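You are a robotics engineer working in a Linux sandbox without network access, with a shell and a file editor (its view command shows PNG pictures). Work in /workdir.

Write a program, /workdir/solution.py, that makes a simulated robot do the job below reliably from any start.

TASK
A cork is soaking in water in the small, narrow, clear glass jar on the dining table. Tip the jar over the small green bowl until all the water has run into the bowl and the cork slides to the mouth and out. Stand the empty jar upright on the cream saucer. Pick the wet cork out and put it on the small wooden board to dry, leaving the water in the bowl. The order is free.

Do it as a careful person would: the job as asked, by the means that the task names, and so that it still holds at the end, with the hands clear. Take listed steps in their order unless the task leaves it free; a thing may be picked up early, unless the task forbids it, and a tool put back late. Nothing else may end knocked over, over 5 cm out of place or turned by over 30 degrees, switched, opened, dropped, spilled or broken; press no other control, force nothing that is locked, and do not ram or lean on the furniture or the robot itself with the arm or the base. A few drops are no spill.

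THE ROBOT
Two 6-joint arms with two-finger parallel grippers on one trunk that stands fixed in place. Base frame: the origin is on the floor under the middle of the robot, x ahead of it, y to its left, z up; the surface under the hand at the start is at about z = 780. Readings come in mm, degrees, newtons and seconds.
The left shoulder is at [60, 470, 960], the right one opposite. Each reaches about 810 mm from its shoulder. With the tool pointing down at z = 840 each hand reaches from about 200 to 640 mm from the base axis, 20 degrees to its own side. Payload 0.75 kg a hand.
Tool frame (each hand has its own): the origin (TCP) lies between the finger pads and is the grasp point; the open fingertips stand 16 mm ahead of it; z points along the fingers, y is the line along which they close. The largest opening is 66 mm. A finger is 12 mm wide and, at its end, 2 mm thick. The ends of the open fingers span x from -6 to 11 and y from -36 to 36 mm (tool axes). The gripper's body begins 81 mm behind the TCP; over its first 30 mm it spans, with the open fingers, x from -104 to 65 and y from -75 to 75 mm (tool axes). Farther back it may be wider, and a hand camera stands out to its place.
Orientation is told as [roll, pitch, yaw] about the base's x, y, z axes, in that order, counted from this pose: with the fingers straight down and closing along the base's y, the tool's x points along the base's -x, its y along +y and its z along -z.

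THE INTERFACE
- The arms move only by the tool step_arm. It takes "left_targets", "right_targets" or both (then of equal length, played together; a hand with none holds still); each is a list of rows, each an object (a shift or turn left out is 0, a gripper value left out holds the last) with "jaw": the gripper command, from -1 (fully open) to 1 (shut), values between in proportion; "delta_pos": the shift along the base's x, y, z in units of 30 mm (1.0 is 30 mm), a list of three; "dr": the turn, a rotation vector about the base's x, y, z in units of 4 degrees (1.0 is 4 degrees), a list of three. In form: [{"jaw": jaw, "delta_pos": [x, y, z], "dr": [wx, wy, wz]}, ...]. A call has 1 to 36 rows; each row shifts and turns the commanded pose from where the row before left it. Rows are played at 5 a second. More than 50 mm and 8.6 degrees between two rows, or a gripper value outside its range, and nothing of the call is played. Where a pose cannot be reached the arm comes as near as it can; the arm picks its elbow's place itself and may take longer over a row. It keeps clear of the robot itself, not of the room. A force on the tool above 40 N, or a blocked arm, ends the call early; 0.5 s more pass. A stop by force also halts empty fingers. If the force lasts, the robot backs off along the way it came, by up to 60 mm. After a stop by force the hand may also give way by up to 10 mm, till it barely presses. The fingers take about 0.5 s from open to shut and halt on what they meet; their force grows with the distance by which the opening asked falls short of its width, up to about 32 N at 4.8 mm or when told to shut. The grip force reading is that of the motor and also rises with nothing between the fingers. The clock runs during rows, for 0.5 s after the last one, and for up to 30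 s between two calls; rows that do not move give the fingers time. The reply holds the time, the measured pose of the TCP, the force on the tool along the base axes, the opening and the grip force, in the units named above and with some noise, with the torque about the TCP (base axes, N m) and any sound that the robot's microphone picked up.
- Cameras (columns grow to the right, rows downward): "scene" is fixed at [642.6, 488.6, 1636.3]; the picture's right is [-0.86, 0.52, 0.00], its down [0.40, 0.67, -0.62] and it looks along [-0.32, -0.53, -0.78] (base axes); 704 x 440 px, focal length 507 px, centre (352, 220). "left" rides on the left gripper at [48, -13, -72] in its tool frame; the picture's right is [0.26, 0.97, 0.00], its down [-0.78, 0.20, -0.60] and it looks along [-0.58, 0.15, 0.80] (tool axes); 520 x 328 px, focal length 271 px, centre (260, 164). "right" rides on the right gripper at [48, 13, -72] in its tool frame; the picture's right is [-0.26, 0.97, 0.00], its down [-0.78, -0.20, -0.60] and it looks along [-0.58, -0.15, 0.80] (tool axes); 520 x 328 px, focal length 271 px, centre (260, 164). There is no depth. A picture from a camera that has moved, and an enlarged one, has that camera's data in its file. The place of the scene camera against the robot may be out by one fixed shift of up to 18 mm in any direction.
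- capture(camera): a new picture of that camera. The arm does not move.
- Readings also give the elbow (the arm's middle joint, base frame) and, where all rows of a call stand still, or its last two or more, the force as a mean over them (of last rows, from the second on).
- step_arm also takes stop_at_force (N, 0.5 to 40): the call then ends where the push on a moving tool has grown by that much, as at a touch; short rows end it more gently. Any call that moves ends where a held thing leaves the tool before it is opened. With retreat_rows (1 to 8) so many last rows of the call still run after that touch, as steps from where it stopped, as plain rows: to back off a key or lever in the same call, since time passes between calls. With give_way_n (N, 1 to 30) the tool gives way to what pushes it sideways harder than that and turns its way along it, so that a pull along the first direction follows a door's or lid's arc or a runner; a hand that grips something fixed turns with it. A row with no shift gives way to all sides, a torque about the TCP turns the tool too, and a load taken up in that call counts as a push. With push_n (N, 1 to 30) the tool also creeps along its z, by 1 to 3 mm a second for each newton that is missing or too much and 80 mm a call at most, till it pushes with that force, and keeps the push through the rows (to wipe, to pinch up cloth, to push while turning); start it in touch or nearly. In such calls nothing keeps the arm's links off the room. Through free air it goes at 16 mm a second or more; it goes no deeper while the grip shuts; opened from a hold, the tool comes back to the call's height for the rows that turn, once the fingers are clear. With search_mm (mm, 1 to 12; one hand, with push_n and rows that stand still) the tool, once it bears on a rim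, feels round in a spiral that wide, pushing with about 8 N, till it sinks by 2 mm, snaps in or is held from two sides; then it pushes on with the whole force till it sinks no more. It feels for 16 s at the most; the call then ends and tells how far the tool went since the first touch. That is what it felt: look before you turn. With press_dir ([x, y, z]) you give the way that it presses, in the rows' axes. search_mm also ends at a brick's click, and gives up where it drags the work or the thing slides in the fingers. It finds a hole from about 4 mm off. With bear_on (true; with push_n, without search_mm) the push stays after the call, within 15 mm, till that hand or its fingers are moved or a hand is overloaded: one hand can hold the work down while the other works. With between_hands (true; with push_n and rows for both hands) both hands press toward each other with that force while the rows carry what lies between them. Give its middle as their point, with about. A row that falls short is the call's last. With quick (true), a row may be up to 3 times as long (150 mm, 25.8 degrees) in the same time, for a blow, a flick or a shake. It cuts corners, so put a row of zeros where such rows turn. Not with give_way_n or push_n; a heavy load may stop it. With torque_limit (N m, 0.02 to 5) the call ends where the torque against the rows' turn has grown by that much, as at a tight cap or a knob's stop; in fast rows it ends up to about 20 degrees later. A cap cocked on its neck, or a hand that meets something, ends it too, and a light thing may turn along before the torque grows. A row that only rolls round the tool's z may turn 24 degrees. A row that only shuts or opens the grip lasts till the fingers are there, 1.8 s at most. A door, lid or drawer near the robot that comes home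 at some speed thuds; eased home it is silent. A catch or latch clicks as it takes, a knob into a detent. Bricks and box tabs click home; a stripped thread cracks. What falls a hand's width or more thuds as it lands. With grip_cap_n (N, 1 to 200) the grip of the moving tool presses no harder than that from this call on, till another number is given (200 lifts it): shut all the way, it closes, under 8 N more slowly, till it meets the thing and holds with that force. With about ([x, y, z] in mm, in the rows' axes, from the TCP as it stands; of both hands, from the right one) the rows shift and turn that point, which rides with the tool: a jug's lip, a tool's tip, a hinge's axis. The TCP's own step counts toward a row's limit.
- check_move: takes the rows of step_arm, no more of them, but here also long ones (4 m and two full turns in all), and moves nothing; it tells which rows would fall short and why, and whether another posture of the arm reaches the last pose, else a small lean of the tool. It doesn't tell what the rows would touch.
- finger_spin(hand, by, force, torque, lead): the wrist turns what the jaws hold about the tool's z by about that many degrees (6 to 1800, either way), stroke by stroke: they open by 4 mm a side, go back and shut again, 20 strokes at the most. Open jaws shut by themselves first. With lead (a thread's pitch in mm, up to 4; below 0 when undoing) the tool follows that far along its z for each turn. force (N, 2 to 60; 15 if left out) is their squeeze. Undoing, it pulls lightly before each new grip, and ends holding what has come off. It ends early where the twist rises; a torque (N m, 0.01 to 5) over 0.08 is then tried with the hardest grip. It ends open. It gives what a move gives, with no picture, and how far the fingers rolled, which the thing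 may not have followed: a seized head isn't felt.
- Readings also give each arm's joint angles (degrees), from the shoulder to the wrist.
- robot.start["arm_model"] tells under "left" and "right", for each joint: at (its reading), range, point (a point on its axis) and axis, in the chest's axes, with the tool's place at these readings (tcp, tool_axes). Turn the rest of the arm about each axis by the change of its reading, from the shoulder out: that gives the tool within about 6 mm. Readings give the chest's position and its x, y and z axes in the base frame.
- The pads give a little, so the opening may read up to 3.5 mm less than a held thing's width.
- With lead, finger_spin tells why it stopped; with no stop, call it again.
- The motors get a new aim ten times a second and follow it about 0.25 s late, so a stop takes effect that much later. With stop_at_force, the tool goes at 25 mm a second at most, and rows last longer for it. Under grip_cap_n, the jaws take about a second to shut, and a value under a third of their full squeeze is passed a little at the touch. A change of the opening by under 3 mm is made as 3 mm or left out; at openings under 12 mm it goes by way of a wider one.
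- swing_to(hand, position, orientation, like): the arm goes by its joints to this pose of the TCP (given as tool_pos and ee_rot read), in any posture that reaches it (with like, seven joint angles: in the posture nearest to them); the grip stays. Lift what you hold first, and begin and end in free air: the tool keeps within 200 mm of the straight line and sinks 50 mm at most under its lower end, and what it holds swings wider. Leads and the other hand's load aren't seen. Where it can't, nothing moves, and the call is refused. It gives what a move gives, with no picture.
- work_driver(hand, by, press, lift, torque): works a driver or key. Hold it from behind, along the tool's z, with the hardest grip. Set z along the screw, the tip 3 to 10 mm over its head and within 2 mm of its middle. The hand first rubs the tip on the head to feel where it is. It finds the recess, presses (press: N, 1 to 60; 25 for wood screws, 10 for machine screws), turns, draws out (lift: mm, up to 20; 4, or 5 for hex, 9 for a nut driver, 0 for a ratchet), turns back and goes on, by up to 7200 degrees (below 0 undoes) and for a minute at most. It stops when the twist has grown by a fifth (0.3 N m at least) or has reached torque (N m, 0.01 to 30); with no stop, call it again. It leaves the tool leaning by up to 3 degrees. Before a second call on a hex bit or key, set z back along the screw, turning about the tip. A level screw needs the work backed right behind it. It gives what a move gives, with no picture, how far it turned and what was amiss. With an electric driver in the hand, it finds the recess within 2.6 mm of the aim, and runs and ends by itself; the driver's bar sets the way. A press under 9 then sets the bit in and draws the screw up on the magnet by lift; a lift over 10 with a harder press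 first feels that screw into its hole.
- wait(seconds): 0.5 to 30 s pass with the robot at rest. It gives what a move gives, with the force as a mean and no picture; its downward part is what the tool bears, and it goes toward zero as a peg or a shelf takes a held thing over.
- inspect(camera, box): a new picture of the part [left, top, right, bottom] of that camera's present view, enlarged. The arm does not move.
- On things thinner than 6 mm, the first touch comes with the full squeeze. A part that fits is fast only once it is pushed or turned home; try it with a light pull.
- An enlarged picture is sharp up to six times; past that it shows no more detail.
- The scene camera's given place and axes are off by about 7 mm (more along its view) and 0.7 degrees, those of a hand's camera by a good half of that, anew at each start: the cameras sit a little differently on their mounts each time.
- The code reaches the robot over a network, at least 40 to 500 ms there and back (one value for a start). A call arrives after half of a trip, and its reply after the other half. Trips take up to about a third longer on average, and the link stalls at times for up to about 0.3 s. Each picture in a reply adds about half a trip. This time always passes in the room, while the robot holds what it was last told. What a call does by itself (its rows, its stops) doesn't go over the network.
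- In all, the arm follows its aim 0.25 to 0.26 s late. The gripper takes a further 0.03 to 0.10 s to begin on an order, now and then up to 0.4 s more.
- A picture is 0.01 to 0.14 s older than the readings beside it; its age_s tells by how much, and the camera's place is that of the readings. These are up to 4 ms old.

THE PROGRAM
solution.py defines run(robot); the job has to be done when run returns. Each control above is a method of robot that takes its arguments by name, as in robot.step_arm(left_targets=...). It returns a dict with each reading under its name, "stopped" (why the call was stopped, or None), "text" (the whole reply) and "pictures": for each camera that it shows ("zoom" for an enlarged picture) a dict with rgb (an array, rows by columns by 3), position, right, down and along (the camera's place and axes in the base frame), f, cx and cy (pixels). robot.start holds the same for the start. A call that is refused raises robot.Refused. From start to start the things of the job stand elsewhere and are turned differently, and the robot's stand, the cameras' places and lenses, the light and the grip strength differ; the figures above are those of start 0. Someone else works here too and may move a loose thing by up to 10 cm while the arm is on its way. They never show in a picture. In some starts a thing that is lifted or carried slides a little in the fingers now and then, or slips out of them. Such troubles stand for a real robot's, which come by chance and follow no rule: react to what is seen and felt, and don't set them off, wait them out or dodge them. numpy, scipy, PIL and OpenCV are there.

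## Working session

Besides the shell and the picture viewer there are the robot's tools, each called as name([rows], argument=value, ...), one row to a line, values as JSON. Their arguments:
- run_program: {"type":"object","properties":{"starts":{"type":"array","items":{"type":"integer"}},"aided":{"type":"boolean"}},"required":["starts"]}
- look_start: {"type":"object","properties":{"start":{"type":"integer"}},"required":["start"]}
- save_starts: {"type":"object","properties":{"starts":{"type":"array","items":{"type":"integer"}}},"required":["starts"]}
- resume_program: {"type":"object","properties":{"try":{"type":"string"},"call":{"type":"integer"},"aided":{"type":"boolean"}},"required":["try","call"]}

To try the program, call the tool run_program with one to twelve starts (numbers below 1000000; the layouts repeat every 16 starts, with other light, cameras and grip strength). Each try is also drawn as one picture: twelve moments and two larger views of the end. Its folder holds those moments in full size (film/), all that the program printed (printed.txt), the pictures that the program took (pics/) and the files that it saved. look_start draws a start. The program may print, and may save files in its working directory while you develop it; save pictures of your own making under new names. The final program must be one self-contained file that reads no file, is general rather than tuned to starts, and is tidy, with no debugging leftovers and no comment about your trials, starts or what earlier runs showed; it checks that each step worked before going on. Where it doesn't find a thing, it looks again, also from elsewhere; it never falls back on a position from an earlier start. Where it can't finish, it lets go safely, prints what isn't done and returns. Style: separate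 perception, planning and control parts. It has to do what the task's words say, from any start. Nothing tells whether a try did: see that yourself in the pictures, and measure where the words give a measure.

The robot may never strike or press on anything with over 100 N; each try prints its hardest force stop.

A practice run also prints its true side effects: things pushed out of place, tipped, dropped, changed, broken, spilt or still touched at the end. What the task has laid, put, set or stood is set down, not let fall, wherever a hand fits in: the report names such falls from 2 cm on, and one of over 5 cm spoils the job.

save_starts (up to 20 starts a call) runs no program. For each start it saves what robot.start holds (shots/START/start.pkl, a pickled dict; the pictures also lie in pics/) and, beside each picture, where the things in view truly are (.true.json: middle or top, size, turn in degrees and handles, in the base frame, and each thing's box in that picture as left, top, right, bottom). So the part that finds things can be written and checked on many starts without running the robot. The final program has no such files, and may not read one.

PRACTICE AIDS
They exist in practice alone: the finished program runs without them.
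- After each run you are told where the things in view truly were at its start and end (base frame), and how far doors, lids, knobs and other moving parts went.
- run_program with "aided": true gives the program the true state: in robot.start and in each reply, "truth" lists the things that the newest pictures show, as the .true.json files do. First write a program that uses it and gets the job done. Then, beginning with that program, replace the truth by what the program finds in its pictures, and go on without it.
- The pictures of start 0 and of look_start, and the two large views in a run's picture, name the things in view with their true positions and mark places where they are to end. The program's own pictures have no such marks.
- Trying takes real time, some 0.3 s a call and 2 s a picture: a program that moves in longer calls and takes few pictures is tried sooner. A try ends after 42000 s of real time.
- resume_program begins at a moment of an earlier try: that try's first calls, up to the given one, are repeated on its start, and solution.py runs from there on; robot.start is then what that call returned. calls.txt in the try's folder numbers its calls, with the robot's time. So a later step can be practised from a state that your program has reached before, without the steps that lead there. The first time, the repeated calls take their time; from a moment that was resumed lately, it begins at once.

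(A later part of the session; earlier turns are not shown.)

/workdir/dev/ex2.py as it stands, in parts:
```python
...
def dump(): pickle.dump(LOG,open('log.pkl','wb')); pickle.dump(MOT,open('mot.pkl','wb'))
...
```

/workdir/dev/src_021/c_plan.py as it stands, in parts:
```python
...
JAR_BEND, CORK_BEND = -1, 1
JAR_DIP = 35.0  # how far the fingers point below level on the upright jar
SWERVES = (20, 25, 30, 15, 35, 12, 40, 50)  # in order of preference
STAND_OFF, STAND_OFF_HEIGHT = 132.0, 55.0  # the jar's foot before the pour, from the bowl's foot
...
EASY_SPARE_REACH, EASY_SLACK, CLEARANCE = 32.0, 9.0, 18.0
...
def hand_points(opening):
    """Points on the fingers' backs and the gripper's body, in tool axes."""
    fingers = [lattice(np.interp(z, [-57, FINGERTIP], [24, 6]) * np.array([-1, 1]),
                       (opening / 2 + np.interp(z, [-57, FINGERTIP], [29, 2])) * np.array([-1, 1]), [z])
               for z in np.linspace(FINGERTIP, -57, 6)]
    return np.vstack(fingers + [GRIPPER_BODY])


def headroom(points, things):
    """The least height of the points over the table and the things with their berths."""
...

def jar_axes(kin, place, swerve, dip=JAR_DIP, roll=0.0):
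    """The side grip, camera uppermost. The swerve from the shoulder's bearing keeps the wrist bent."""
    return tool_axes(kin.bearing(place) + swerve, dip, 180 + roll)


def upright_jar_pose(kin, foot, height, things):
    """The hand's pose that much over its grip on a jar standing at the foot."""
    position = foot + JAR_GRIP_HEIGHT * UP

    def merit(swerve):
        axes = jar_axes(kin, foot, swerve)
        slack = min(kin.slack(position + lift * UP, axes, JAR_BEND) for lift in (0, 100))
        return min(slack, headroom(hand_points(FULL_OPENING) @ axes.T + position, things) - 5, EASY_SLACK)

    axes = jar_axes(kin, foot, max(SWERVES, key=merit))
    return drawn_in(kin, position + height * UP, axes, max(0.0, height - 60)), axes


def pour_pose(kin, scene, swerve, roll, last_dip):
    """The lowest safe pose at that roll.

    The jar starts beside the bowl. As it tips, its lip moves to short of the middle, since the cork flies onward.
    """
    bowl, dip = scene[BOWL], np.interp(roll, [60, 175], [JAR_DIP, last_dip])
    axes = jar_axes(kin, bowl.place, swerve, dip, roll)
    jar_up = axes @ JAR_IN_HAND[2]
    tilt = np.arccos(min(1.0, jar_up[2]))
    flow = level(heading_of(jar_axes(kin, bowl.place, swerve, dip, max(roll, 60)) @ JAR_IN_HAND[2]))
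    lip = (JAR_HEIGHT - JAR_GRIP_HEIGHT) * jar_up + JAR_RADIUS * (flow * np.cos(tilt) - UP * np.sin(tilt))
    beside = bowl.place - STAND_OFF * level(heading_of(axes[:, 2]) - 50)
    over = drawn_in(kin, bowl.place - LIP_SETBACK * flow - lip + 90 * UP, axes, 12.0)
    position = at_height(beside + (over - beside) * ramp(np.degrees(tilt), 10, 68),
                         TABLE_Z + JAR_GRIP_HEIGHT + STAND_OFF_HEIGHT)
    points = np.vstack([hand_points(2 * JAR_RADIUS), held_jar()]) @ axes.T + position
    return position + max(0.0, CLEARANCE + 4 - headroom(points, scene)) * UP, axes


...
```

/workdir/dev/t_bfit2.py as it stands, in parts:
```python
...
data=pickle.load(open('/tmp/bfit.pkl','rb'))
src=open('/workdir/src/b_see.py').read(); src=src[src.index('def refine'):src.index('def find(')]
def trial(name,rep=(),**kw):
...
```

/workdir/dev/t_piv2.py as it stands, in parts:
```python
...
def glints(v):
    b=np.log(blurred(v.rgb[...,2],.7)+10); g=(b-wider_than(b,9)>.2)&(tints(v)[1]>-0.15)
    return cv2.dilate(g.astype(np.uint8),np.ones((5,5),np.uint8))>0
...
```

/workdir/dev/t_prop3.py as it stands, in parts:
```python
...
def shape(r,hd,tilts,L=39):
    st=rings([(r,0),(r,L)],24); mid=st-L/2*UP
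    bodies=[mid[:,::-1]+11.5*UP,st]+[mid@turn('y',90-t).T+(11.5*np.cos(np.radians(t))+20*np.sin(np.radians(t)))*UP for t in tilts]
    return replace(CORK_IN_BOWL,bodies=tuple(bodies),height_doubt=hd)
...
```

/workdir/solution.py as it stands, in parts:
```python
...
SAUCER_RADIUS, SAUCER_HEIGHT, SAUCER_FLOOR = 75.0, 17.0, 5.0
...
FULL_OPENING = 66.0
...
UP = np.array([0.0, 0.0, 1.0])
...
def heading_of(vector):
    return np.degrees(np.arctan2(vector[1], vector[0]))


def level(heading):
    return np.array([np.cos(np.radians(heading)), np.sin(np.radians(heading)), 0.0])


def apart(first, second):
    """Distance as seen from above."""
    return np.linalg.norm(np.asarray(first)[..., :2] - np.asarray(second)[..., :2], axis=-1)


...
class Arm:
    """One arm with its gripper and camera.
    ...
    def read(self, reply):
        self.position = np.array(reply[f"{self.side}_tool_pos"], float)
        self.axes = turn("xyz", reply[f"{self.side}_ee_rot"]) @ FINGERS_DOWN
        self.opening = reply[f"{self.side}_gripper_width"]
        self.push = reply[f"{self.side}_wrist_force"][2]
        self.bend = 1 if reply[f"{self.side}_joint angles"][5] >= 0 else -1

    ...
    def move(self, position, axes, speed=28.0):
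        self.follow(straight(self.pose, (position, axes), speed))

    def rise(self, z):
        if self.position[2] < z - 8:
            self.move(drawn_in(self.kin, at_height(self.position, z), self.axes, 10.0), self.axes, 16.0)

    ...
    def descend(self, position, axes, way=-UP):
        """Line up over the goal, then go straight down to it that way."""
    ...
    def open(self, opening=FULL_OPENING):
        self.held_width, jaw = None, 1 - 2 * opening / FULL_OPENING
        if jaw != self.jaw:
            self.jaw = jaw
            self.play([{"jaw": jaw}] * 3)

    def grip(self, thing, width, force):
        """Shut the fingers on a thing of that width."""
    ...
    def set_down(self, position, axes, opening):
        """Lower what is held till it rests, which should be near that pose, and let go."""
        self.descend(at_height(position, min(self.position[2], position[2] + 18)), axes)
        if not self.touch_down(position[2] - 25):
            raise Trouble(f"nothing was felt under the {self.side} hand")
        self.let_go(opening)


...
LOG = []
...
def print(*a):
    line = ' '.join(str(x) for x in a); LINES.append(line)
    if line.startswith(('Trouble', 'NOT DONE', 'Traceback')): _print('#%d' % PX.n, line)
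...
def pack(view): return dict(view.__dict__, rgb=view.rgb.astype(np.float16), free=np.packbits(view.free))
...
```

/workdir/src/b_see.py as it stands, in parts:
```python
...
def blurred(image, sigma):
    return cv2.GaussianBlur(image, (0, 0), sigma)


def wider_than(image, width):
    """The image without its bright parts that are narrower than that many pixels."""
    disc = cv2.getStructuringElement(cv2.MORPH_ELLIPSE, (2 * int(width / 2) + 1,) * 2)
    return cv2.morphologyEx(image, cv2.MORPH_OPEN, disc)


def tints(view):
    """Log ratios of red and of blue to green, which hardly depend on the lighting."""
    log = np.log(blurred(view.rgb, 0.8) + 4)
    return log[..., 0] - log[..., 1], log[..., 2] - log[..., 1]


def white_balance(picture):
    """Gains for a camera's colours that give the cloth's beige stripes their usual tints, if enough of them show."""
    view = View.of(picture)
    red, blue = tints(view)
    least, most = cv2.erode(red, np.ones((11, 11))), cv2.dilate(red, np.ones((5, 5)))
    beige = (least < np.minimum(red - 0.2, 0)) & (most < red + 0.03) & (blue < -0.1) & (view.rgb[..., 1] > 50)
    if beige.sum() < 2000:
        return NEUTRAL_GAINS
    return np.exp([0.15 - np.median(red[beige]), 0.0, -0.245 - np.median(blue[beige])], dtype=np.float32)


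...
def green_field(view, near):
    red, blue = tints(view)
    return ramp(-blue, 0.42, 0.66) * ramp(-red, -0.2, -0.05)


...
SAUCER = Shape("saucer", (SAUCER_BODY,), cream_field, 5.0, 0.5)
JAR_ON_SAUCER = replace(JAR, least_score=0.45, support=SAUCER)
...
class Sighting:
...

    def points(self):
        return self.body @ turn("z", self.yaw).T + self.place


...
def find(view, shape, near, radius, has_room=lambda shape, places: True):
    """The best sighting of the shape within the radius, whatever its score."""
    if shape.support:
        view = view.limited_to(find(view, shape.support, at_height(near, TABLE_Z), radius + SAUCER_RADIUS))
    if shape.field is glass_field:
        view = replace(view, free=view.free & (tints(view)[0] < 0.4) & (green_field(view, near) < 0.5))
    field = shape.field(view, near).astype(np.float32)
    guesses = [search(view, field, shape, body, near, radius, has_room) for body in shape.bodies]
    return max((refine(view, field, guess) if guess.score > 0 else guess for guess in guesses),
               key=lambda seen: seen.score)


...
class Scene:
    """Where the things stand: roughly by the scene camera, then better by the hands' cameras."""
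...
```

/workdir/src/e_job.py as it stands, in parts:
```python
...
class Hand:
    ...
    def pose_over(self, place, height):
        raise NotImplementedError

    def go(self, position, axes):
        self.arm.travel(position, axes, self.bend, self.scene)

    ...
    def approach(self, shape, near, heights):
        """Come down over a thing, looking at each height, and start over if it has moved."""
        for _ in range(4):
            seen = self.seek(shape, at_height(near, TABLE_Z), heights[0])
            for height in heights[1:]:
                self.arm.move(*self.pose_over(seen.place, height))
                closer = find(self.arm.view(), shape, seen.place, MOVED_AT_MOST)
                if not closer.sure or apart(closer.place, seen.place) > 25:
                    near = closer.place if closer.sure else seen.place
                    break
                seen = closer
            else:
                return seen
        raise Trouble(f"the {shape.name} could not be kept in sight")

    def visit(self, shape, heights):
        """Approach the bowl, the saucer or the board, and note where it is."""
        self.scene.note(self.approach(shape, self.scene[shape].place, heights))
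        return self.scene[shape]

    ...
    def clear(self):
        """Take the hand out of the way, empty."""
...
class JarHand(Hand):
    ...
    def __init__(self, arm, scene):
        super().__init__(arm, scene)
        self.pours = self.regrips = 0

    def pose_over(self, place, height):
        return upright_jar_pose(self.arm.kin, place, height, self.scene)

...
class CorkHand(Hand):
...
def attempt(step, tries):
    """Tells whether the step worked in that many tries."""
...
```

```bash
cd /workdir && cp -r src dev/src_027 && python - <<'E'
import re
def sub(path, old, new):
    s=open(path).read(); assert s.count(old)==1,(path,old,s.count(old)); open(path,'w').write(s.replace(old,new))
B,C,E='src/b_see.py','src/c_plan.py','src/e_job.py'
sub(B,'''def white_balance(picture):''','''def glints(view):
    """The mask of the small white highlights."""
    light = np.log(blurred(view.rgb[..., 2], 0.7) + 10)
    spots = (light - wider_than(light, 9) > 0.2) & (tints(view)[1] > -0.15)
    return cv2.dilate(spots.astype(np.uint8), np.ones((5, 5), np.uint8)) > 0


def white_balance(picture):''')
sub(B,'''        view = replace(view, free=view.free & (tints(view)[0] < 0.4) & (green_field(view, near) < 0.5))
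''','''        plain = (tints(view)[0] < 0.4) & (green_field(view, near) < 0.5) & ~glints(view)
        view = replace(view, free=view.free & plain)
''')
sub(C,'''JAR_DIP = 35.0  # how far the fingers point below level on the upright jar
''','''JAR_DIP, POUR_DIP = 35.0, 22.0  # how far the fingers point below level: on the upright jar, and as the water runs
''')
sub(C,'''np.interp(roll, [60, 175], [JAR_DIP, last_dip])''','''np.interp(roll, [20, 80, 175], [JAR_DIP, POUR_DIP, last_dip])''')
sub(C,'''- lip + 90 * UP, axes, 12.0)''','''- lip + 90 * UP, axes, 16.0)''')
sub(C,'''def upright_jar_pose(kin, foot, height, things):''','''def upright_jar_pose(kin, foot, height, things, dip):''')
sub(C,'''        axes = jar_axes(kin, foot, swerve)
        slack = min(kin.slack(position + lift * UP, axes, JAR_BEND) for lift in (0, 100))
        return min(slack, headroom(hand_points(FULL_OPENING) @ axes.T + position, things) - 5, EASY_SLACK)

    axes = jar_axes(kin, foot, max(SWERVES, key=merit))''','''        axes = jar_axes(kin, foot, swerve, dip)
        slack = min(kin.slack(position + lift * UP, axes, JAR_BEND) for lift in (0, 100))
        room = headroom(hand_points(FULL_OPENING) @ axes.T + position, things) - 5
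        return min(slack, EASY_SLACK / 2), min(slack, room, EASY_SLACK)

    axes = jar_axes(kin, foot, max(SWERVES, key=merit), dip)''')
sub(C,'''def jar_axes(kin, place, swerve, dip=JAR_DIP, roll=0.0):''','''def jar_axes(kin, place, swerve, dip, roll=0.0):''')
sub(E,'''                if not closer.sure or apart(closer.place, seen.place) > 25:
                    near = closer.place''','''                if not closer.confirms(seen):
                    near = closer.place''')
sub(B,'''    def points(self):
        return self.body @''','''    def confirms(self, earlier):
        """A best match that falls where the thing was just seen counts even if it is faint."""
        return self.score >= 0.75 * self.shape.least_score and apart(self.place, earlier.place) < 25

    def points(self):
        return self.body @''')
sub(E,'''        return upright_jar_pose(self.arm.kin, place, height, self.scene)''','''        return upright_jar_pose(self.arm.kin, place, height, self.scene, JAR_DIP + self.tilt * self.arm.holding)''')
sub(E,'''        self.pours = self.regrips = 0
''','''        self.pours = self.regrips = 0
        self.tilt = 0.0  # how far the jar has swung in the fingers
''')
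E
cat > dev/z_gen.py <<'E'

# ---------------- data generation: the jar held at known pivots
def gen(robot):
    arms = Arm(robot, "left"), Arm(robot, "right")
    scene = Scene(robot.start["pictures"]["scene"], [arm.camera.first_view for arm in arms])
    left, right = JarHand(arms[0], scene), CorkHand(arms[1], scene); arm = left.arm; kin = arm.kin
    DATA = []; rng = np.random.default_rng(int(abs(robot.start['left_tool_pos'][1]) * 10))
    def true(): return [t for t in [x for x in LOG if x[0] == 'call' and any(t['name'] == 'glass jar' for t in x[4].get('truth', []))][-1][4]['truth'] if t['name'] == 'glass jar'][0]
    def rec(kind, a, delta, h):
        v = a.view(); DATA.append((kind, delta, h, pack(v), arm.pose, a.pose, true())); print('REC', kind, delta, h, true()['tilt'])
    def looks(kind, delta, h):
        left.tilt = 0; p, a = left.pose_over(scene[SAUCER].place, 55)
        for back in (25, 45):
            left.go(p - back * level(heading_of(a[:, 2])), a); rec(kind + str(back), arm, delta, h)
    def cycle(kind, delta):
        h = rng.uniform(62, 88); floor = scene[SAUCER].place + SAUCER_FLOOR * UP
        left.tilt = 0; left.go(*left.pose_over(floor, 60)); jar = find(arm.view(), JAR_ON_SAUCER, floor, 20)
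        place = jar.place if jar.score > .65 else LAST[0]
        p, axes = upright_jar_pose(kin, place, 0, scene, JAR_DIP + delta)
        arm.move(place + (h + 60) * UP, axes); arm.descend(place + h * UP, axes); arm.grip(jar, 52, 30); arm.rise(arm.position[2] + 50)
        looks(kind, delta, h); left.tilt = delta; stand(h)
    LAST = [None]
    def stand(h):
        floor = left.visit(SAUCER, (55, 50)).place + SAUCER_FLOOR * UP
        arm.set_down(*left.pose_over(floor, 0), 66); LAST[0] = floor; print('SET', true())
    try:
        right.clear(); attempt(left.hold_jar, 5); left.visit(SAUCER, (50,)); looks('full', 0, 65); stand(65)
        cycle('full', rng.choice([25, 33, 40]))
        attempt(left.empty_jar, 5) if False else None
        left.tilt = 0; attempt(left.empty_jar, 5); looks('empty', 0, 65); stand(65)
        for delta in rng.permutation([12, 22, 30, 42]): cycle('empty', delta)
    finally:
        pickle.dump(DATA, open('data.pkl', 'wb'))
_run = gen
E
sed -i '/if False else None/d' dev/z_gen.py; cd dev && timeout 500 python mock.py 2>&1 | tail -20; ./build.sh dev; cat z_gen.py >> ../solution.py; python -m py_compile ../solution.py; rm -rf ../__pycache__
```

```text
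0 clock 126 calls 65 pics 22
1 clock 123 calls 62 pics 22
2 clock 126 calls 63 pics 22
3 clock 128 calls 63 pics 22
4 clock 128 calls 64 pics 22
5 clock 127 calls 65 pics 22
6 clock 121 calls 62 pics 22
7 clock 127 calls 64 pics 22
8 clock 129 calls 62 pics 22
9 clock 131 calls 64 pics 22
10 clock 124 calls 63 pics 22
11 clock 122 calls 61 pics 22
12 clock 125 calls 62 pics 22
13 clock 133 calls 66 pics 22
14 clock 126 calls 65 pics 22
15 clock 124 calls 64 pics 22
1260 solution.py
```

run_program(starts=[483,484,486,487,492,504], aided=true)

```text
start 483: the program ran to its end; ended at 347 s after 204 calls; force stops 0; side effects: none; picture: runs/030_start483/film.png
truly, at the start (base frame, mm): glass jar middle [470.0, 120.0, 828.0], turned -90.0 degrees; bowl middle [396.0, -33.0, 812.0], turned 0.0 degrees; saucer middle [470.0, 280.0, 789.0], turned -90.0 degrees; wooden board middle [470.0, -230.0, 791.0], turned -90.0 degrees
truly, at the end (base frame, mm): glass jar middle [473.0, 273.0, 833.0], turned -80.0 degrees; bowl middle [396.0, -33.0, 811.0], turned 0.0 degrees; saucer middle [471.0, 279.0, 789.0], turned -90.0 degrees; cork middle [395.0, -47.0, 797.0], turned 121.0 degrees; wooden board middle [470.0, -230.0, 791.0], turned -90.0 degrees; terracotta bowl middle [804.0, 26.0, 836.0], turned -90.0 degrees; bread loaf middle [816.0, 28.0, 872.0]

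start 484: the program ran to its end; ended at 61 s after 42 calls; force stops 0; side effects: none; picture: runs/030_start484/film.png
truly, at the start (base frame, mm): glass jar middle [420.0, 70.0, 828.0], turned -90.0 degrees; bowl middle [401.0, -67.0, 812.0], turned 80.0 degrees; saucer middle [420.0, 230.0, 789.0], turned -90.0 degrees; wooden board middle [420.0, -280.0, 791.0], turned -90.0 degrees
truly, at the end (base frame, mm): glass jar middle [443.0, 233.0, 833.0], turned -80.0 degrees; bowl middle [401.0, -67.0, 812.0], turned 80.0 degrees; saucer middle [421.0, 230.0, 789.0], turned -90.0 degrees; cork middle [443.0, 233.0, 817.0], turned -87.0 degrees; wooden board middle [420.0, -280.0, 791.0], turned -90.0 degrees; table cloth middle [746.0, -18.0, 770.0], its own corners [[214.0, 68.0, 596.0], [683.0, -509.0, 557.0], [1331.0, -111.0, 645.0], [805.0, 513.0, 601.0]], 87% lying open; terracotta bowl middle [754.0, -24.0, 836.0], turned -90.0 degrees; stale round loaf middle [753.0, -24.0, 814.0], turned -90.0 degrees; bread loaf middle [766.0, -21.0, 872.0]
#42 Traceback (most recent call last):
  File "solution.py", line 1258, in run
    try: _run(PX)
         ~~~~^^^^
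  File "solution.py", line 1288, in gen
    cycle('full', rng.choice([25, 33, 40]))
    ~~~~~^^^^^^^^^^^^^^^^^^^^^^^^^^^^^^^^^^
  File "solution.py", line 1280, in cycle
    arm.move(place + (h + 60) * UP, axes); arm.descend(place + h * UP, axes); arm.grip(jar, 52, 30); arm.rise(arm.position[2] + 50)
                                                                              ~~~~~~~~^^^^^^^^^^^^^
  File "solution.py", line 919, in grip
    raise Trouble(f"the {self.side} hand missed its grip")
<run_path>.Trouble: the left hand missed its grip

start 486: the program ran to its end; ended at 281 s after 199 calls; force stops 0; side effects: none; picture: runs/030_start486/film.png
truly, at the start (base frame, mm): glass jar middle [420.0, 70.0, 828.0], turned -90.0 degrees; bowl middle [404.0, -85.0, 812.0], turned -167.0 degrees; saucer middle [420.0, 230.0, 789.0], turned -90.0 degrees; wooden board middle [420.0, -280.0, 791.0], turned -90.0 degrees
truly, at the end (base frame, mm): glass jar middle [424.0, 225.0, 833.0], turned -82.0 degrees; bowl middle [404.0, -85.0, 811.0], turned -167.0 degrees; saucer middle [422.0, 228.0, 789.0], turned -90.0 degrees; cork middle [414.0, -92.0, 797.0], turned 82.0 degrees; wooden board middle [420.0, -280.0, 791.0], turned -90.0 degrees

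start 487: the program ran to its end; ended at 61 s after 34 calls; force stops 0; side effects: none; picture: runs/030_start487/film.png
truly, at the start (base frame, mm): glass jar middle [470.0, 20.0, 828.0], turned -90.0 degrees; bowl middle [400.0, -109.0, 812.0], turned -3.0 degrees; saucer middle [470.0, 180.0, 789.0], turned -90.0 degrees; wooden board middle [470.0, -330.0, 791.0], turned -90.0 degrees
truly, at the end (base frame, mm): glass jar middle [453.0, 171.0, 833.0], turned -66.0 degrees; bowl middle [400.0, -109.0, 812.0], turned -3.0 degrees; saucer middle [467.0, 179.0, 789.0], turned -89.0 degrees; cork middle [453.0, 171.0, 814.0], turned -61.0 degrees; wooden board middle [470.0, -330.0, 791.0], turned -90.0 degrees; terracotta bowl middle [804.0, -74.0, 836.0], turned -90.0 degrees
#15 Trouble: the left hand lost its hold.
#34 Traceback (most recent call last):
  File "solution.py", line 1258, in run
    try: _run(PX)
         ~~~~^^^^
  File "solution.py", line 1287, in gen
    right.clear(); attempt(left.hold_jar, 5); left.visit(SAUCER, (50,)); looks('full', 0, 65); stand(65)
                                                                         ~~~~~^^^^^^^^^^^^^^^
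  File "solution.py", line 1274, in looks
    left.go(p - back * level(heading_of(a[:, 2])), a); rec(kind + str(back), arm, delta, h)
    ~~~~~~~^^^^^^^^^^^^^^^^^^^^^^^^^^^^^^^^^^^^^^^^^^
  File "solution.py", line 959, in go
    self.arm.travel(position, axes, self.bend, self.scene)
    ~~~~~~~~~~~~~~~^^^^^^^^^^^^^^^^^^^^^^^^^^^^^^^^^^^^^^^
  File "solution.py", line 863, in travel
    self.follow(route(self.kin, self.pose, (position, axes), points, things, 16.0 if self.holding else 28.0))
    ~~~~~~~~~~~^^^^^^^^^^^^^^^^^^^^^^^^^^^^^^^^^^^^^^^^^^^^^^^^^^^^^^^^^^^^^^^^^^^^^^^^^^^^^^^^^^^^^^^^^^^^^^
  File "solution.py", line 1242, in follow
    try: return _follow(s, poses, in_free_air)
                ~~~~~~~^^^^^^^^^^^^^^^^^^^^^^^
  File "solution.py", line 840, in follow
    if self.play(self.rows_along(self.kin.paced([self.joints] + postures, slowness))):
       ~~~~~~~~~^^^^^^^^^^^^^^^^^^^^^^^^^^^^^^^^^^^^^^^^^^^^^^^^^^^^^^^^^^^^^^^^^^^^^
  File "solution.py", line 828, in play
    raise Trouble(f"the {self.side} hand lost its hold")
<run_path>.Trouble: the left hand lost its hold

start 492: the program ran to its end; ended at 308 s after 182 calls; force stops 0; side effects: none; picture: runs/030_start492/film.png
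truly, at the start (base frame, mm): glass jar middle [470.0, 20.0, 828.0], turned -90.0 degrees; bowl middle [514.0, -120.0, 812.0], turned 63.0 degrees; saucer middle [470.0, 180.0, 789.0], turned -90.0 degrees; wooden board middle [470.0, -330.0, 791.0], turned -90.0 degrees
truly, at the end (base frame, mm): glass jar middle [465.0, 226.0, 833.0], turned -82.0 degrees; bowl middle [514.0, -120.0, 811.0], turned 63.0 degrees; saucer middle [466.0, 226.0, 789.0], turned -94.0 degrees; cork middle [521.0, -127.0, 797.0], turned 93.0 degrees; wooden board middle [470.0, -330.0, 791.0], turned -90.0 degrees
#182 Traceback (most recent call last):
  File "solution.py", line 1258, in run
    try: _run(PX)
         ~~~~^^^^
  File "solution.py", line 1290, in gen
    for delta in rng.permutation([12, 22, 30, 42]): cycle('empty', delta)
                                                    ~~~~~^^^^^^^^^^^^^^^^
  File "solution.py", line 1280, in cycle
    arm.move(place + (h + 60) * UP, axes); arm.descend(place + h * UP, axes); arm.grip(jar, 52, 30); arm.rise(arm.position[2] + 50)
                                                                                                     ~~~~~~~~^^^^^^^^^^^^^^^^^^^^^^
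  File "solution.py", line 853, in rise
    self.move(drawn_in(self.kin, at_height(self.position, z), self.axes, 10.0), self.axes, 16.0)
    ~~~~~~~~~^^^^^^^^^^^^^^^^^^^^^^^^^^^^^^^^^^^^^^^^^^^^^^^^^^^^^^^^^^^^^^^^^^^^^^^^^^^^^^^^^^^
  File "solution.py", line 849, in move
    self.follow(straight(self.pose, (position, axes), speed))
    ~~~~~~~~~~~^^^^^^^^^^^^^^^^^^^^^^^^^^^^^^^^^^^^^^^^^^^^^^
  File "solution.py", line 1242, in follow
    try: return _follow(s, poses, in_free_air)
                ~~~~~~~^^^^^^^^^^^^^^^^^^^^^^^
  File "solution.py", line 840, in follow
    if self.play(self.rows_along(self.kin.paced([self.joints] + postures, slowness))):
       ~~~~~~~~~^^^^^^^^^^^^^^^^^^^^^^^^^^^^^^^^^^^^^^^^^^^^^^^^^^^^^^^^^^^^^^^^^^^^^
  File "solution.py", line 828, in play
    raise Trouble(f"the {self.side} hand lost its hold")
<run_path>.Trouble: the left hand lost its hold

start 504: the program ran to its end; ended at 280 s after 185 calls; force stops 0; side effects: none; picture: runs/030_start504/film.png
truly, at the start (base frame, mm): glass jar middle [470.0, 70.0, 828.0], turned -90.0 degrees; bowl middle [555.0, -90.0, 812.0], turned -13.0 degrees; saucer middle [470.0, 230.0, 789.0], turned -90.0 degrees; wooden board middle [470.0, -280.0, 791.0], turned -90.0 degrees
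truly, at the end (base frame, mm): glass jar middle [477.0, 229.0, 833.0], turned -76.0 degrees; bowl middle [555.0, -90.0, 811.0], turned -13.0 degrees; saucer middle [475.0, 226.0, 789.0], turned -89.0 degrees; wooden board middle [470.0, -280.0, 791.0], turned -90.0 degrees; terracotta bowl middle [804.0, -24.0, 836.0], turned -90.0 degrees; bread loaf middle [816.0, -22.0, 872.0]
```

```bash
cd /workdir && grep -n -E "true saucer|REC|SET|Trouble|TEXT" runs/030_start492/log.txt | cut -c1-200; echo; sed -n 1,200p runs/030_start487/log.txt | grep -v "find jar 0\.[0-9]* b0.* 0\.0[0-9]s" | cut -c1-200 | tail -60
```

```text
3:      true saucer [470.0, 180.0, 789.0]
44:      true saucer [473. 222. 789.] tilt 0 yaw -93.0
63:REC full25 0 65 0
67:REC full45 0 65 1
82:      true saucer [471. 223. 789.] tilt 0 yaw -93.0
88:SET {'name': 'glass jar', 'centre': [457.0, 224.0, 833.0], 'size': [52.0, 52.0, 95.0], 'yaw': -75.0, 'tilt': 0, 'foot_top_z': [786.0, 881.0]}
103:REC full25 25 68.77739298210003 26
107:REC full45 25 68.77739298210003 26
136:SET {'name': 'glass jar', 'centre': [469.0, 216.0, 833.0], 'size': [52.0, 52.0, 95.0], 'yaw': -76.0, 'tilt': 0, 'foot_top_z': [786.0, 881.0]}
150:      true saucer [470. 225. 789.] tilt 0 yaw -93.0
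202:REC empty25 0 65 4
205:REC empty45 0 65 4
223:      true saucer [468. 225. 789.] tilt 0 yaw -94.0
229:SET {'name': 'glass jar', 'centre': [468.0, 223.0, 833.0], 'size': [52.0, 52.0, 95.0], 'yaw': -77.0, 'tilt': 0, 'foot_top_z': [786.0, 881.0]}
242:REC empty25 30 63.053482370898735 31
245:REC empty45 30 63.053482370898735 31
271:SET {'name': 'glass jar', 'centre': [473.0, 220.0, 833.0], 'size': [52.0, 52.0, 95.0], 'yaw': -77.0, 'tilt': 0, 'foot_top_z': [786.0, 881.0]}
283:REC empty25 42 74.95565161811041 42
286:REC empty45 42 74.95565161811041 42
308:SET {'name': 'glass jar', 'centre': [462.0, 218.0, 833.0], 'size': [52.0, 52.0, 95.0], 'yaw': -83.0, 'tilt': 0, 'foot_top_z': [786.0, 881.0]}
317:      true saucer [467. 227. 789.] tilt 0 yaw -94.0
321:REC empty25 12 87.8401018846632 12
324:REC empty45 12 87.8401018846632 13
341:SET {'name': 'glass jar', 'centre': [459.0, 222.0, 833.0], 'size': [52.0, 52.0, 95.0], 'yaw': -82.0, 'tilt': 0, 'foot_top_z': [786.0, 881.0]}
349:   TEXT stopped in row 5 (left hand): the held thing left the tool; the commanded pose is now the measured one ['stopped in row 5 (left hand): the held thing left the tool; the commanded pose is n
376:    raise Trouble(f"the {self.side} hand lost its hold")
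377:<run_path>.Trouble: the left hand lost its hold

      true cork [459.  24. 809.] tilt 38 yaw -84.0
#15 jaw 0.0 15.7 [475.4, -0.0, 883.1]
#15 l t=30.9 n=2 [475.7   1.7 879.3] err [-0.3 -1.7  3.8] dq [ 0.1 -0.3  0.  -0.7  0.2  0.7] way +--+-- F [1.6, -2.0, 0.8] w 0.0
Trouble: the left hand lost its hold.
#16 jaw 66.1 0.1 [475.4, -0.1, 883.2]
#17 l t=34.7 n=5 [442.9  18.  923.6] err [ 1.8 -3.8 15.1] dq [-0.  -1.  -0.8  0.6  0.3 -1. ] way +-++-- F [10.7, -12.5, -6.4] w 66.1
#18 l t=35.9 n=1 [444.7  14.2 951. ] err [-0.8 -0.1  0.1] dq [ 0.  -0.1  0.1  0.2  0.1 -0. ] way +--+-- F [0.3, 0.6, -8.8] w 66.1
#19 l t=37.3 n=2 [443.9  14.1 976. ] err [ 0.5 -0.5  0.1] dq [ 0.1  0.2 -0.3  0.2 -0.4 -0.4] way +--+-- F [0.6, 0.8, -8.4] w 66.1
#20 l t=39.1 n=3 [ 475.4    0.  1026. ] err [-0.1 -1.3  0.4] dq [ 0.2  0.2 -0.5 -0.1 -0.4 -0. ] way -+-+-- F [-10.3, 15.9, -3.0] w 66.1
#21   find jar 0.93 b0 [476.4  -3.4 773.8] yaw 8 lean [ 0.5 -0.5] moved [ 1.  -3.4 -7.2] 0.53s
#22 l t=42.1 n=3 [476.4  -3.4 943.8] err [-1.4  3.6 -0.4] dq [-0.1 -0.6  1.1 -0.3  0.3  0.6] way -++-++ F [-1.5, -1.8, 4.9] w 66.1
#23   find jar 0.88 b0 [468.9  -0.1 772.4] yaw 8 lean [-0.3 -0.3] moved [-7.5  3.4 -1.4] 0.36s
#24 l t=44.4 n=2 [468.9  -0.1 897.4] err [-0.2  0.8 -0.5] dq [-0.  -0.1  0.2 -0.4 -0.   0.4] way +++-++ F [1.5, -3.5, 5.0] w 66.1
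#25   find jar 0.74 b0 [460.2   6.4 774.2] yaw 2 lean [-0.1  2.1] moved [-8.7  6.5  1.9] 0.42s
#26 l t=46.3 n=1 [460.2   6.4 893.9] err [ 1.1 -0.9 -1.8] dq [-0.1  0.4 -0.4  0.5  0.3 -0.7] way +-+-++ F [10.6, -14.7, -7.6] w 66.1
#27 l t=48.5 n=6 [460.2   6.4 839.2] err [-0.7  0.5  3. ] dq [-0.  -0.5  0.4 -0.   0.1  0. ] way +++--+ F [2.1, -1.4, 5.1] w 66.1
      true glass jar [456.  19. 828.] tilt 0 yaw -75.0
      true cork [456.  19. 809.] tilt 38 yaw -84.0
#28 jaw 48.6 21.0 [459.5, 7.0, 841.9]
      true glass jar [454.  22. 853.] tilt 1 yaw -74.0
      true cork [454.  22. 835.] tilt 37 yaw -78.0
#29 l t=51.4 n=2 [459.5   7.  871.9] err [-0.9  1.5 -3.8] dq [ 0.1  0.2  0.3 -0.6 -0.3  0.8] way +--++- F [-0.1, -0.2, -9.3] w 48.3
#30   find jar 0.51 b0 [456.6   7.4 776.8] yaw 10 lean [ 1.4 -1.6] moved [-2.5  1.1  0.7] 0.11s
#30   find jar 0.59 b0 [456.6   7.5 768.3] yaw -0 lean [ 1.4 -1.5] moved [-2.5  1.2  0.2] 0.11s
      true glass jar [469. 164. 889.] tilt 0 yaw -63.0
      true cork [469. 164. 870.] tilt 38 yaw -71.0
#31 l t=56.3 n=12 [476.  152.8 896. ] err [-1.  -2.1  6.8] dq [ 0.3 -0.8 -0.1  1.2 -0.  -1.2] way -++--+ F [2.4, -1.0, 4.3] w 48.3
#32   find saucer 0.78 b0 [469.2 161.1 775.2] yaw 3 lean [ 0.8 -0.4] moved [-6.8  8.3 -5.8] 0.08s
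   TEXT stopped in row 4 (left hand): the held thing left the tool; the commanded pose is now the measured one ['stopped in row 4 (left hand): the held thing left the tool; the commanded pose is now t
      true glass jar [453. 171. 833.] tilt 0 yaw -66.0
      true saucer [467. 179. 789.] tilt 0 yaw -89.0
      true cork [453. 171. 814.] tilt 35 yaw -61.0
#34 jaw 0.0 15.5 [446.4, 167.9, 899.3]
#34 l t=60.5 n=3 [445.3 168.5 895.2] err [ 1.1 -0.6  4.1] dq [-0.2 -0.5 -0.3  0.8  0.7 -0.9] way +-+--+ F [-2.8, 2.9, -1.1] w 0.0
Traceback (most recent call last):
  File "solution.py", line 1258, in run
    try: _run(PX)
         ~~~~^^^^
  File "solution.py", line 1287, in gen
    right.clear(); attempt(left.hold_jar, 5); left.visit(SAUCER, (50,)); looks('full', 0, 65); stand(65)
                                                                         ~~~~~^^^^^^^^^^^^^^^
  File "solution.py", line 1274, in looks
    left.go(p - back * level(heading_of(a[:, 2])), a); rec(kind + str(back), arm, delta, h)
    ~~~~~~~^^^^^^^^^^^^^^^^^^^^^^^^^^^^^^^^^^^^^^^^^^
  File "solution.py", line 959, in go
    self.arm.travel(position, axes, self.bend, self.scene)
    ~~~~~~~~~~~~~~~^^^^^^^^^^^^^^^^^^^^^^^^^^^^^^^^^^^^^^^
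  File "solution.py", line 863, in travel
    self.follow(route(self.kin, self.pose, (position, axes), points, things, 16.0 if self.holding else 28.0))
    ~~~~~~~~~~~^^^^^^^^^^^^^^^^^^^^^^^^^^^^^^^^^^^^^^^^^^^^^^^^^^^^^^^^^^^^^^^^^^^^^^^^^^^^^^^^^^^^^^^^^^^^^^
  File "solution.py", line 1242, in follow
    try: return _follow(s, poses, in_free_air)
                ~~~~~~~^^^^^^^^^^^^^^^^^^^^^^^
  File "solution.py", line 840, in follow
    if self.play(self.rows_along(self.kin.paced([self.joints] + postures, slowness))):
       ~~~~~~~~~^^^^^^^^^^^^^^^^^^^^^^^^^^^^^^^^^^^^^^^^^^^^^^^^^^^^^^^^^^^^^^^^^^^^^
  File "solution.py", line 828, in play
    raise Trouble(f"the {self.side} hand lost its hold")
<run_path>.Trouble: the left hand lost its hold
```

```bash
cd /workdir && tail -45 runs/030_start484/log.txt | cut -c1-200; for d in 483 486 504; do echo $d; grep -E "true saucer|SET|Trouble|TEXT" runs/030_start$d/log.txt | cut -c1-170; done
```

```text
      true glass jar [420. 232. 843.] tilt 1 yaw -77.0
      true cork [420. 232. 827.] tilt 38 yaw -86.0
#28 l t=39.2 n=2 [417.  217.3 860.4] err [1.3 0.7 0.8] dq [-0.1 -0.1 -0.2  0.9  0.2 -0.9] way -++--+ F [1.2, 0.0, 4.6] w 46.9
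      true glass jar [420. 232. 840.] tilt 1 yaw -77.0
      true cork [420. 232. 823.] tilt 38 yaw -85.0
#29 l t=40.5 n=2 [417.  217.3 856.4] err [1.3 0.9 1.1] dq [-0.1 -0.1 -0.3  1.1  0.2 -1.2] way +++--+ F [0.7, 0.4, 5.6] w 46.9
      true glass jar [420. 231. 834.] tilt 1 yaw -77.0
      true cork [420. 231. 818.] tilt 38 yaw -86.0
#30 l t=41.8 n=2 [417.  217.3 852.4] err [ 1.2  0.2 -0.6] dq [-0.1  0.2 -0.3  0.7  0.2 -0.8] way +++--+ F [0.5, 0.8, 5.9] w 46.9
#31 l t=43.1 n=2 [417.  217.3 848.4] err [2.1 0.5 2.9] dq [-0.1 -0.3 -0.2  0.7 -0.  -0.8] way +++--+ F [0.7, -0.2, 7.8] w 46.9
      true glass jar [422. 231. 833.] tilt 0 yaw -77.0
      true cork [422. 231. 817.] tilt 38 yaw -86.0
#32 l t=44.4 n=2 [417.  217.3 844.4] err [ 3.4 -0.2  6.3] dq [-0.1 -0.5 -0.3  0.5 -0.5 -0.7] way +++--+ F [-3.6, 2.8, 12.2] w 46.9
      true glass jar [420. 231. 836.] tilt 1 yaw -77.0
      true cork [420. 231. 820.] tilt 37 yaw -85.0
#33 l t=45.5 n=1 [417.  217.3 850.7] err [1.7 0.3 2.1] dq [ 0.  -0.1 -0.2  0.8 -0.4 -0.5] way +-+++- F [6.6, -6.3, -12.3] w 46.9
      true glass jar [419. 232. 833.] tilt 0 yaw -77.0
      true cork [419. 232. 817.] tilt 38 yaw -85.0
#34 jaw 65.9 0.1 [418.5, 216.5, 854.9]
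#35 l t=48.8 n=5 [382.7 226.2 895.4] err [ 3.6 -1.5  5.6] dq [-0.1 -0.3 -0.7  0.6 -0.3 -0.7] way +-+++- F [9.4, -8.8, -8.4] w 65.9
#36 l t=50.5 n=4 [386.3 224.7 951. ] err [-2.1  0.6  0.2] dq [ 0.1 -0.5  0.3  0.4  0.3 -0.3] way +--++- F [-1.6, 0.2, -8.7] w 65.9
SET {'name': 'glass jar', 'centre': [419.0, 232.0, 833.0], 'size': [52.0, 52.0, 95.0], 'yaw': -77.0, 'tilt': 0, 'foot_top_z': [786.0, 881.0]}
#37 l t=51.8 n=2 [417.  217.3 910.4] err [-0.2  1.4 -3.8] dq [-0.1  0.4  0.2 -0.6 -0.1  0.5] way -+--++ F [-9.5, 7.2, 3.1] w 65.9
#38   find saucer 1.00 b0 [417.  215.9 780.4] yaw 2 lean [-0.5  0.3] moved [-0.1 -1.4 -0.6] 0.04s
#38   find jar 0.91 b0 [415.9 217.3 787.6] yaw 2 lean [0.2 0.9] moved [-1.1 -0.   2.2] 0.11s
#39 l t=56.0 n=9 [415.9 217.3 930.9] err [-0.2 -3.9  0.3] dq [ 0.1  0.  -0.2  0.6  0.5 -0.6] way -+-+-- F [-12.0, 9.0, -2.9] w 65.9
#40 l t=57.0 n=1 [415.9 217.3 928.2] err [-0.4  0.  -0.2] dq [ 0.1  0.1 -0.2 -0.1 -0.3 -0. ] way -++--+ F [-0.9, 0.7, 3.7] w 65.9
#41 l t=59.3 n=7 [415.9 217.3 870.9] err [-0.9  0.2 -0. ] dq [ 0.  -0.  -0.   0.1 -0.3 -0.2] way -++-++ F [2.7, -2.6, 5.7] w 65.9
      true glass jar [443. 233. 833.] tilt 0 yaw -80.0
      true cork [443. 233. 817.] tilt 38 yaw -87.0
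#42 jaw 0.0 25.5 [414.4, 218.8, 868.5]
Traceback (most recent call last):
  File "solution.py", line 1258, in run
    try: _run(PX)
         ~~~~^^^^
  File "solution.py", line 1288, in gen
    cycle('full', rng.choice([25, 33, 40]))
    ~~~~~^^^^^^^^^^^^^^^^^^^^^^^^^^^^^^^^^^
  File "solution.py", line 1280, in cycle
    arm.move(place + (h + 60) * UP, axes); arm.descend(place + h * UP, axes); arm.grip(jar, 52, 30); arm.rise(arm.position[2] + 50)
                                                                              ~~~~~~~~^^^^^^^^^^^^^
  File "solution.py", line 919, in grip
    raise Trouble(f"the {self.side} hand missed its grip")
<run_path>.Trouble: the left hand missed its grip

483
      true saucer [470.0, 280.0, 789.0]
      true saucer [472. 278. 789.] tilt 0 yaw -90.0
SET {'name': 'glass jar', 'centre': [470.0, 277.0, 833.0], 'size': [52.0, 52.0, 95.0], 'yaw': -75.0, 'tilt': 0, 'foot_top_z': [786.0, 881.0]}
SET {'name': 'glass jar', 'centre': [476.0, 276.0, 833.0], 'size': [52.0, 52.0, 95.0], 'yaw': -75.0, 'tilt': 0, 'foot_top_z': [786.0, 881.0]}
SET {'name': 'glass jar', 'centre': [463.0, 277.0, 833.0], 'size': [52.0, 52.0, 95.0], 'yaw': -80.0, 'tilt': 0, 'foot_top_z': [786.0, 881.0]}
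      true saucer [471. 280. 789.] tilt 0 yaw -90.0
      true saucer [473. 278. 789.] tilt 0 yaw -90.0
      true saucer [471. 280. 789.] tilt 0 yaw -89.0
SET {'name': 'glass jar', 'centre': [471.0, 276.0, 833.0], 'size': [52.0, 52.0, 95.0], 'yaw': -80.0, 'tilt': 0, 'foot_top_z': [786.0, 881.0]}
SET {'name': 'glass jar', 'centre': [475.0, 274.0, 833.0], 'size': [52.0, 52.0, 95.0], 'yaw': -79.0, 'tilt': 0, 'foot_top_z': [786.0, 881.0]}
SET {'name': 'glass jar', 'centre': [473.0, 279.0, 833.0], 'size': [52.0, 52.0, 95.0], 'yaw': -79.0, 'tilt': 0, 'foot_top_z': [786.0, 881.0]}
SET {'name': 'glass jar', 'centre': [473.0, 273.0, 833.0], 'size': [52.0, 52.0, 95.0], 'yaw': -80.0, 'tilt': 0, 'foot_top_z': [786.0, 881.0]}
486
      true saucer [420.0, 230.0, 789.0]
SET {'name': 'glass jar', 'centre': [418.0, 229.0, 833.0], 'size': [52.0, 52.0, 95.0], 'yaw': -77.0, 'tilt': 0, 'foot_top_z': [786.0, 881.0]}
SET {'name': 'glass jar', 'centre': [438.0, 237.0, 833.0], 'size': [52.0, 52.0, 95.0], 'yaw': -76.0, 'tilt': 0, 'foot_top_z': [786.0, 881.0]}
      true saucer [422. 229. 789.] tilt 0 yaw -89.0
SET {'name': 'glass jar', 'centre': [419.0, 230.0, 833.0], 'size': [52.0, 52.0, 95.0], 'yaw': -78.0, 'tilt': 0, 'foot_top_z': [786.0, 881.0]}
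SET {'name': 'glass jar', 'centre': [436.0, 223.0, 833.0], 'size': [52.0, 52.0, 95.0], 'yaw': -79.0, 'tilt': 0, 'foot_top_z': [786.0, 881.0]}
SET {'name': 'glass jar', 'centre': [429.0, 224.0, 833.0], 'size': [52.0, 52.0, 95.0], 'yaw': -81.0, 'tilt': 0, 'foot_top_z': [786.0, 881.0]}
SET {'name': 'glass jar', 'centre': [439.0, 237.0, 833.0], 'size': [52.0, 52.0, 95.0], 'yaw': -80.0, 'tilt': 0, 'foot_top_z': [786.0, 881.0]}
      true saucer [423. 227. 789.] tilt 0 yaw -90.0
SET {'name': 'glass jar', 'centre': [424.0, 225.0, 833.0], 'size': [52.0, 52.0, 95.0], 'yaw': -82.0, 'tilt': 0, 'foot_top_z': [786.0, 881.0]}
504
      true saucer [470.0, 230.0, 789.0]
SET {'name': 'glass jar', 'centre': [470.0, 233.0, 833.0], 'size': [52.0, 52.0, 95.0], 'yaw': -76.0, 'tilt': 0, 'foot_top_z': [786.0, 881.0]}
      true saucer [471. 228. 789.] tilt 0 yaw -89.0
      true saucer [473. 227. 789.] tilt 0 yaw -89.0
SET {'name': 'glass jar', 'centre': [475.0, 230.0, 833.0], 'size': [52.0, 52.0, 95.0], 'yaw': -75.0, 'tilt': 0, 'foot_top_z': [786.0, 881.0]}
SET {'name': 'glass jar', 'centre': [471.0, 228.0, 833.0], 'size': [52.0, 52.0, 95.0], 'yaw': -76.0, 'tilt': 0, 'foot_top_z': [786.0, 881.0]}
SET {'name': 'glass jar', 'centre': [477.0, 234.0, 833.0], 'size': [52.0, 52.0, 95.0], 'yaw': -75.0, 'tilt': 0, 'foot_top_z': [786.0, 881.0]}
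SET {'name': 'glass jar', 'centre': [474.0, 226.0, 833.0], 'size': [52.0, 52.0, 95.0], 'yaw': -77.0, 'tilt': 0, 'foot_top_z': [786.0, 881.0]}
      true saucer [475. 226. 789.] tilt 0 yaw -89.0
SET {'name': 'glass jar', 'centre': [472.0, 226.0, 833.0], 'size': [52.0, 52.0, 95.0], 'yaw': -77.0, 'tilt': 0, 'foot_top_z': [786.0, 881.0]}
SET {'name': 'glass jar', 'centre': [477.0, 229.0, 833.0], 'size': [52.0, 52.0, 95.0], 'yaw': -76.0, 'tilt': 0, 'foot_top_z': [786.0, 881.0]}
```

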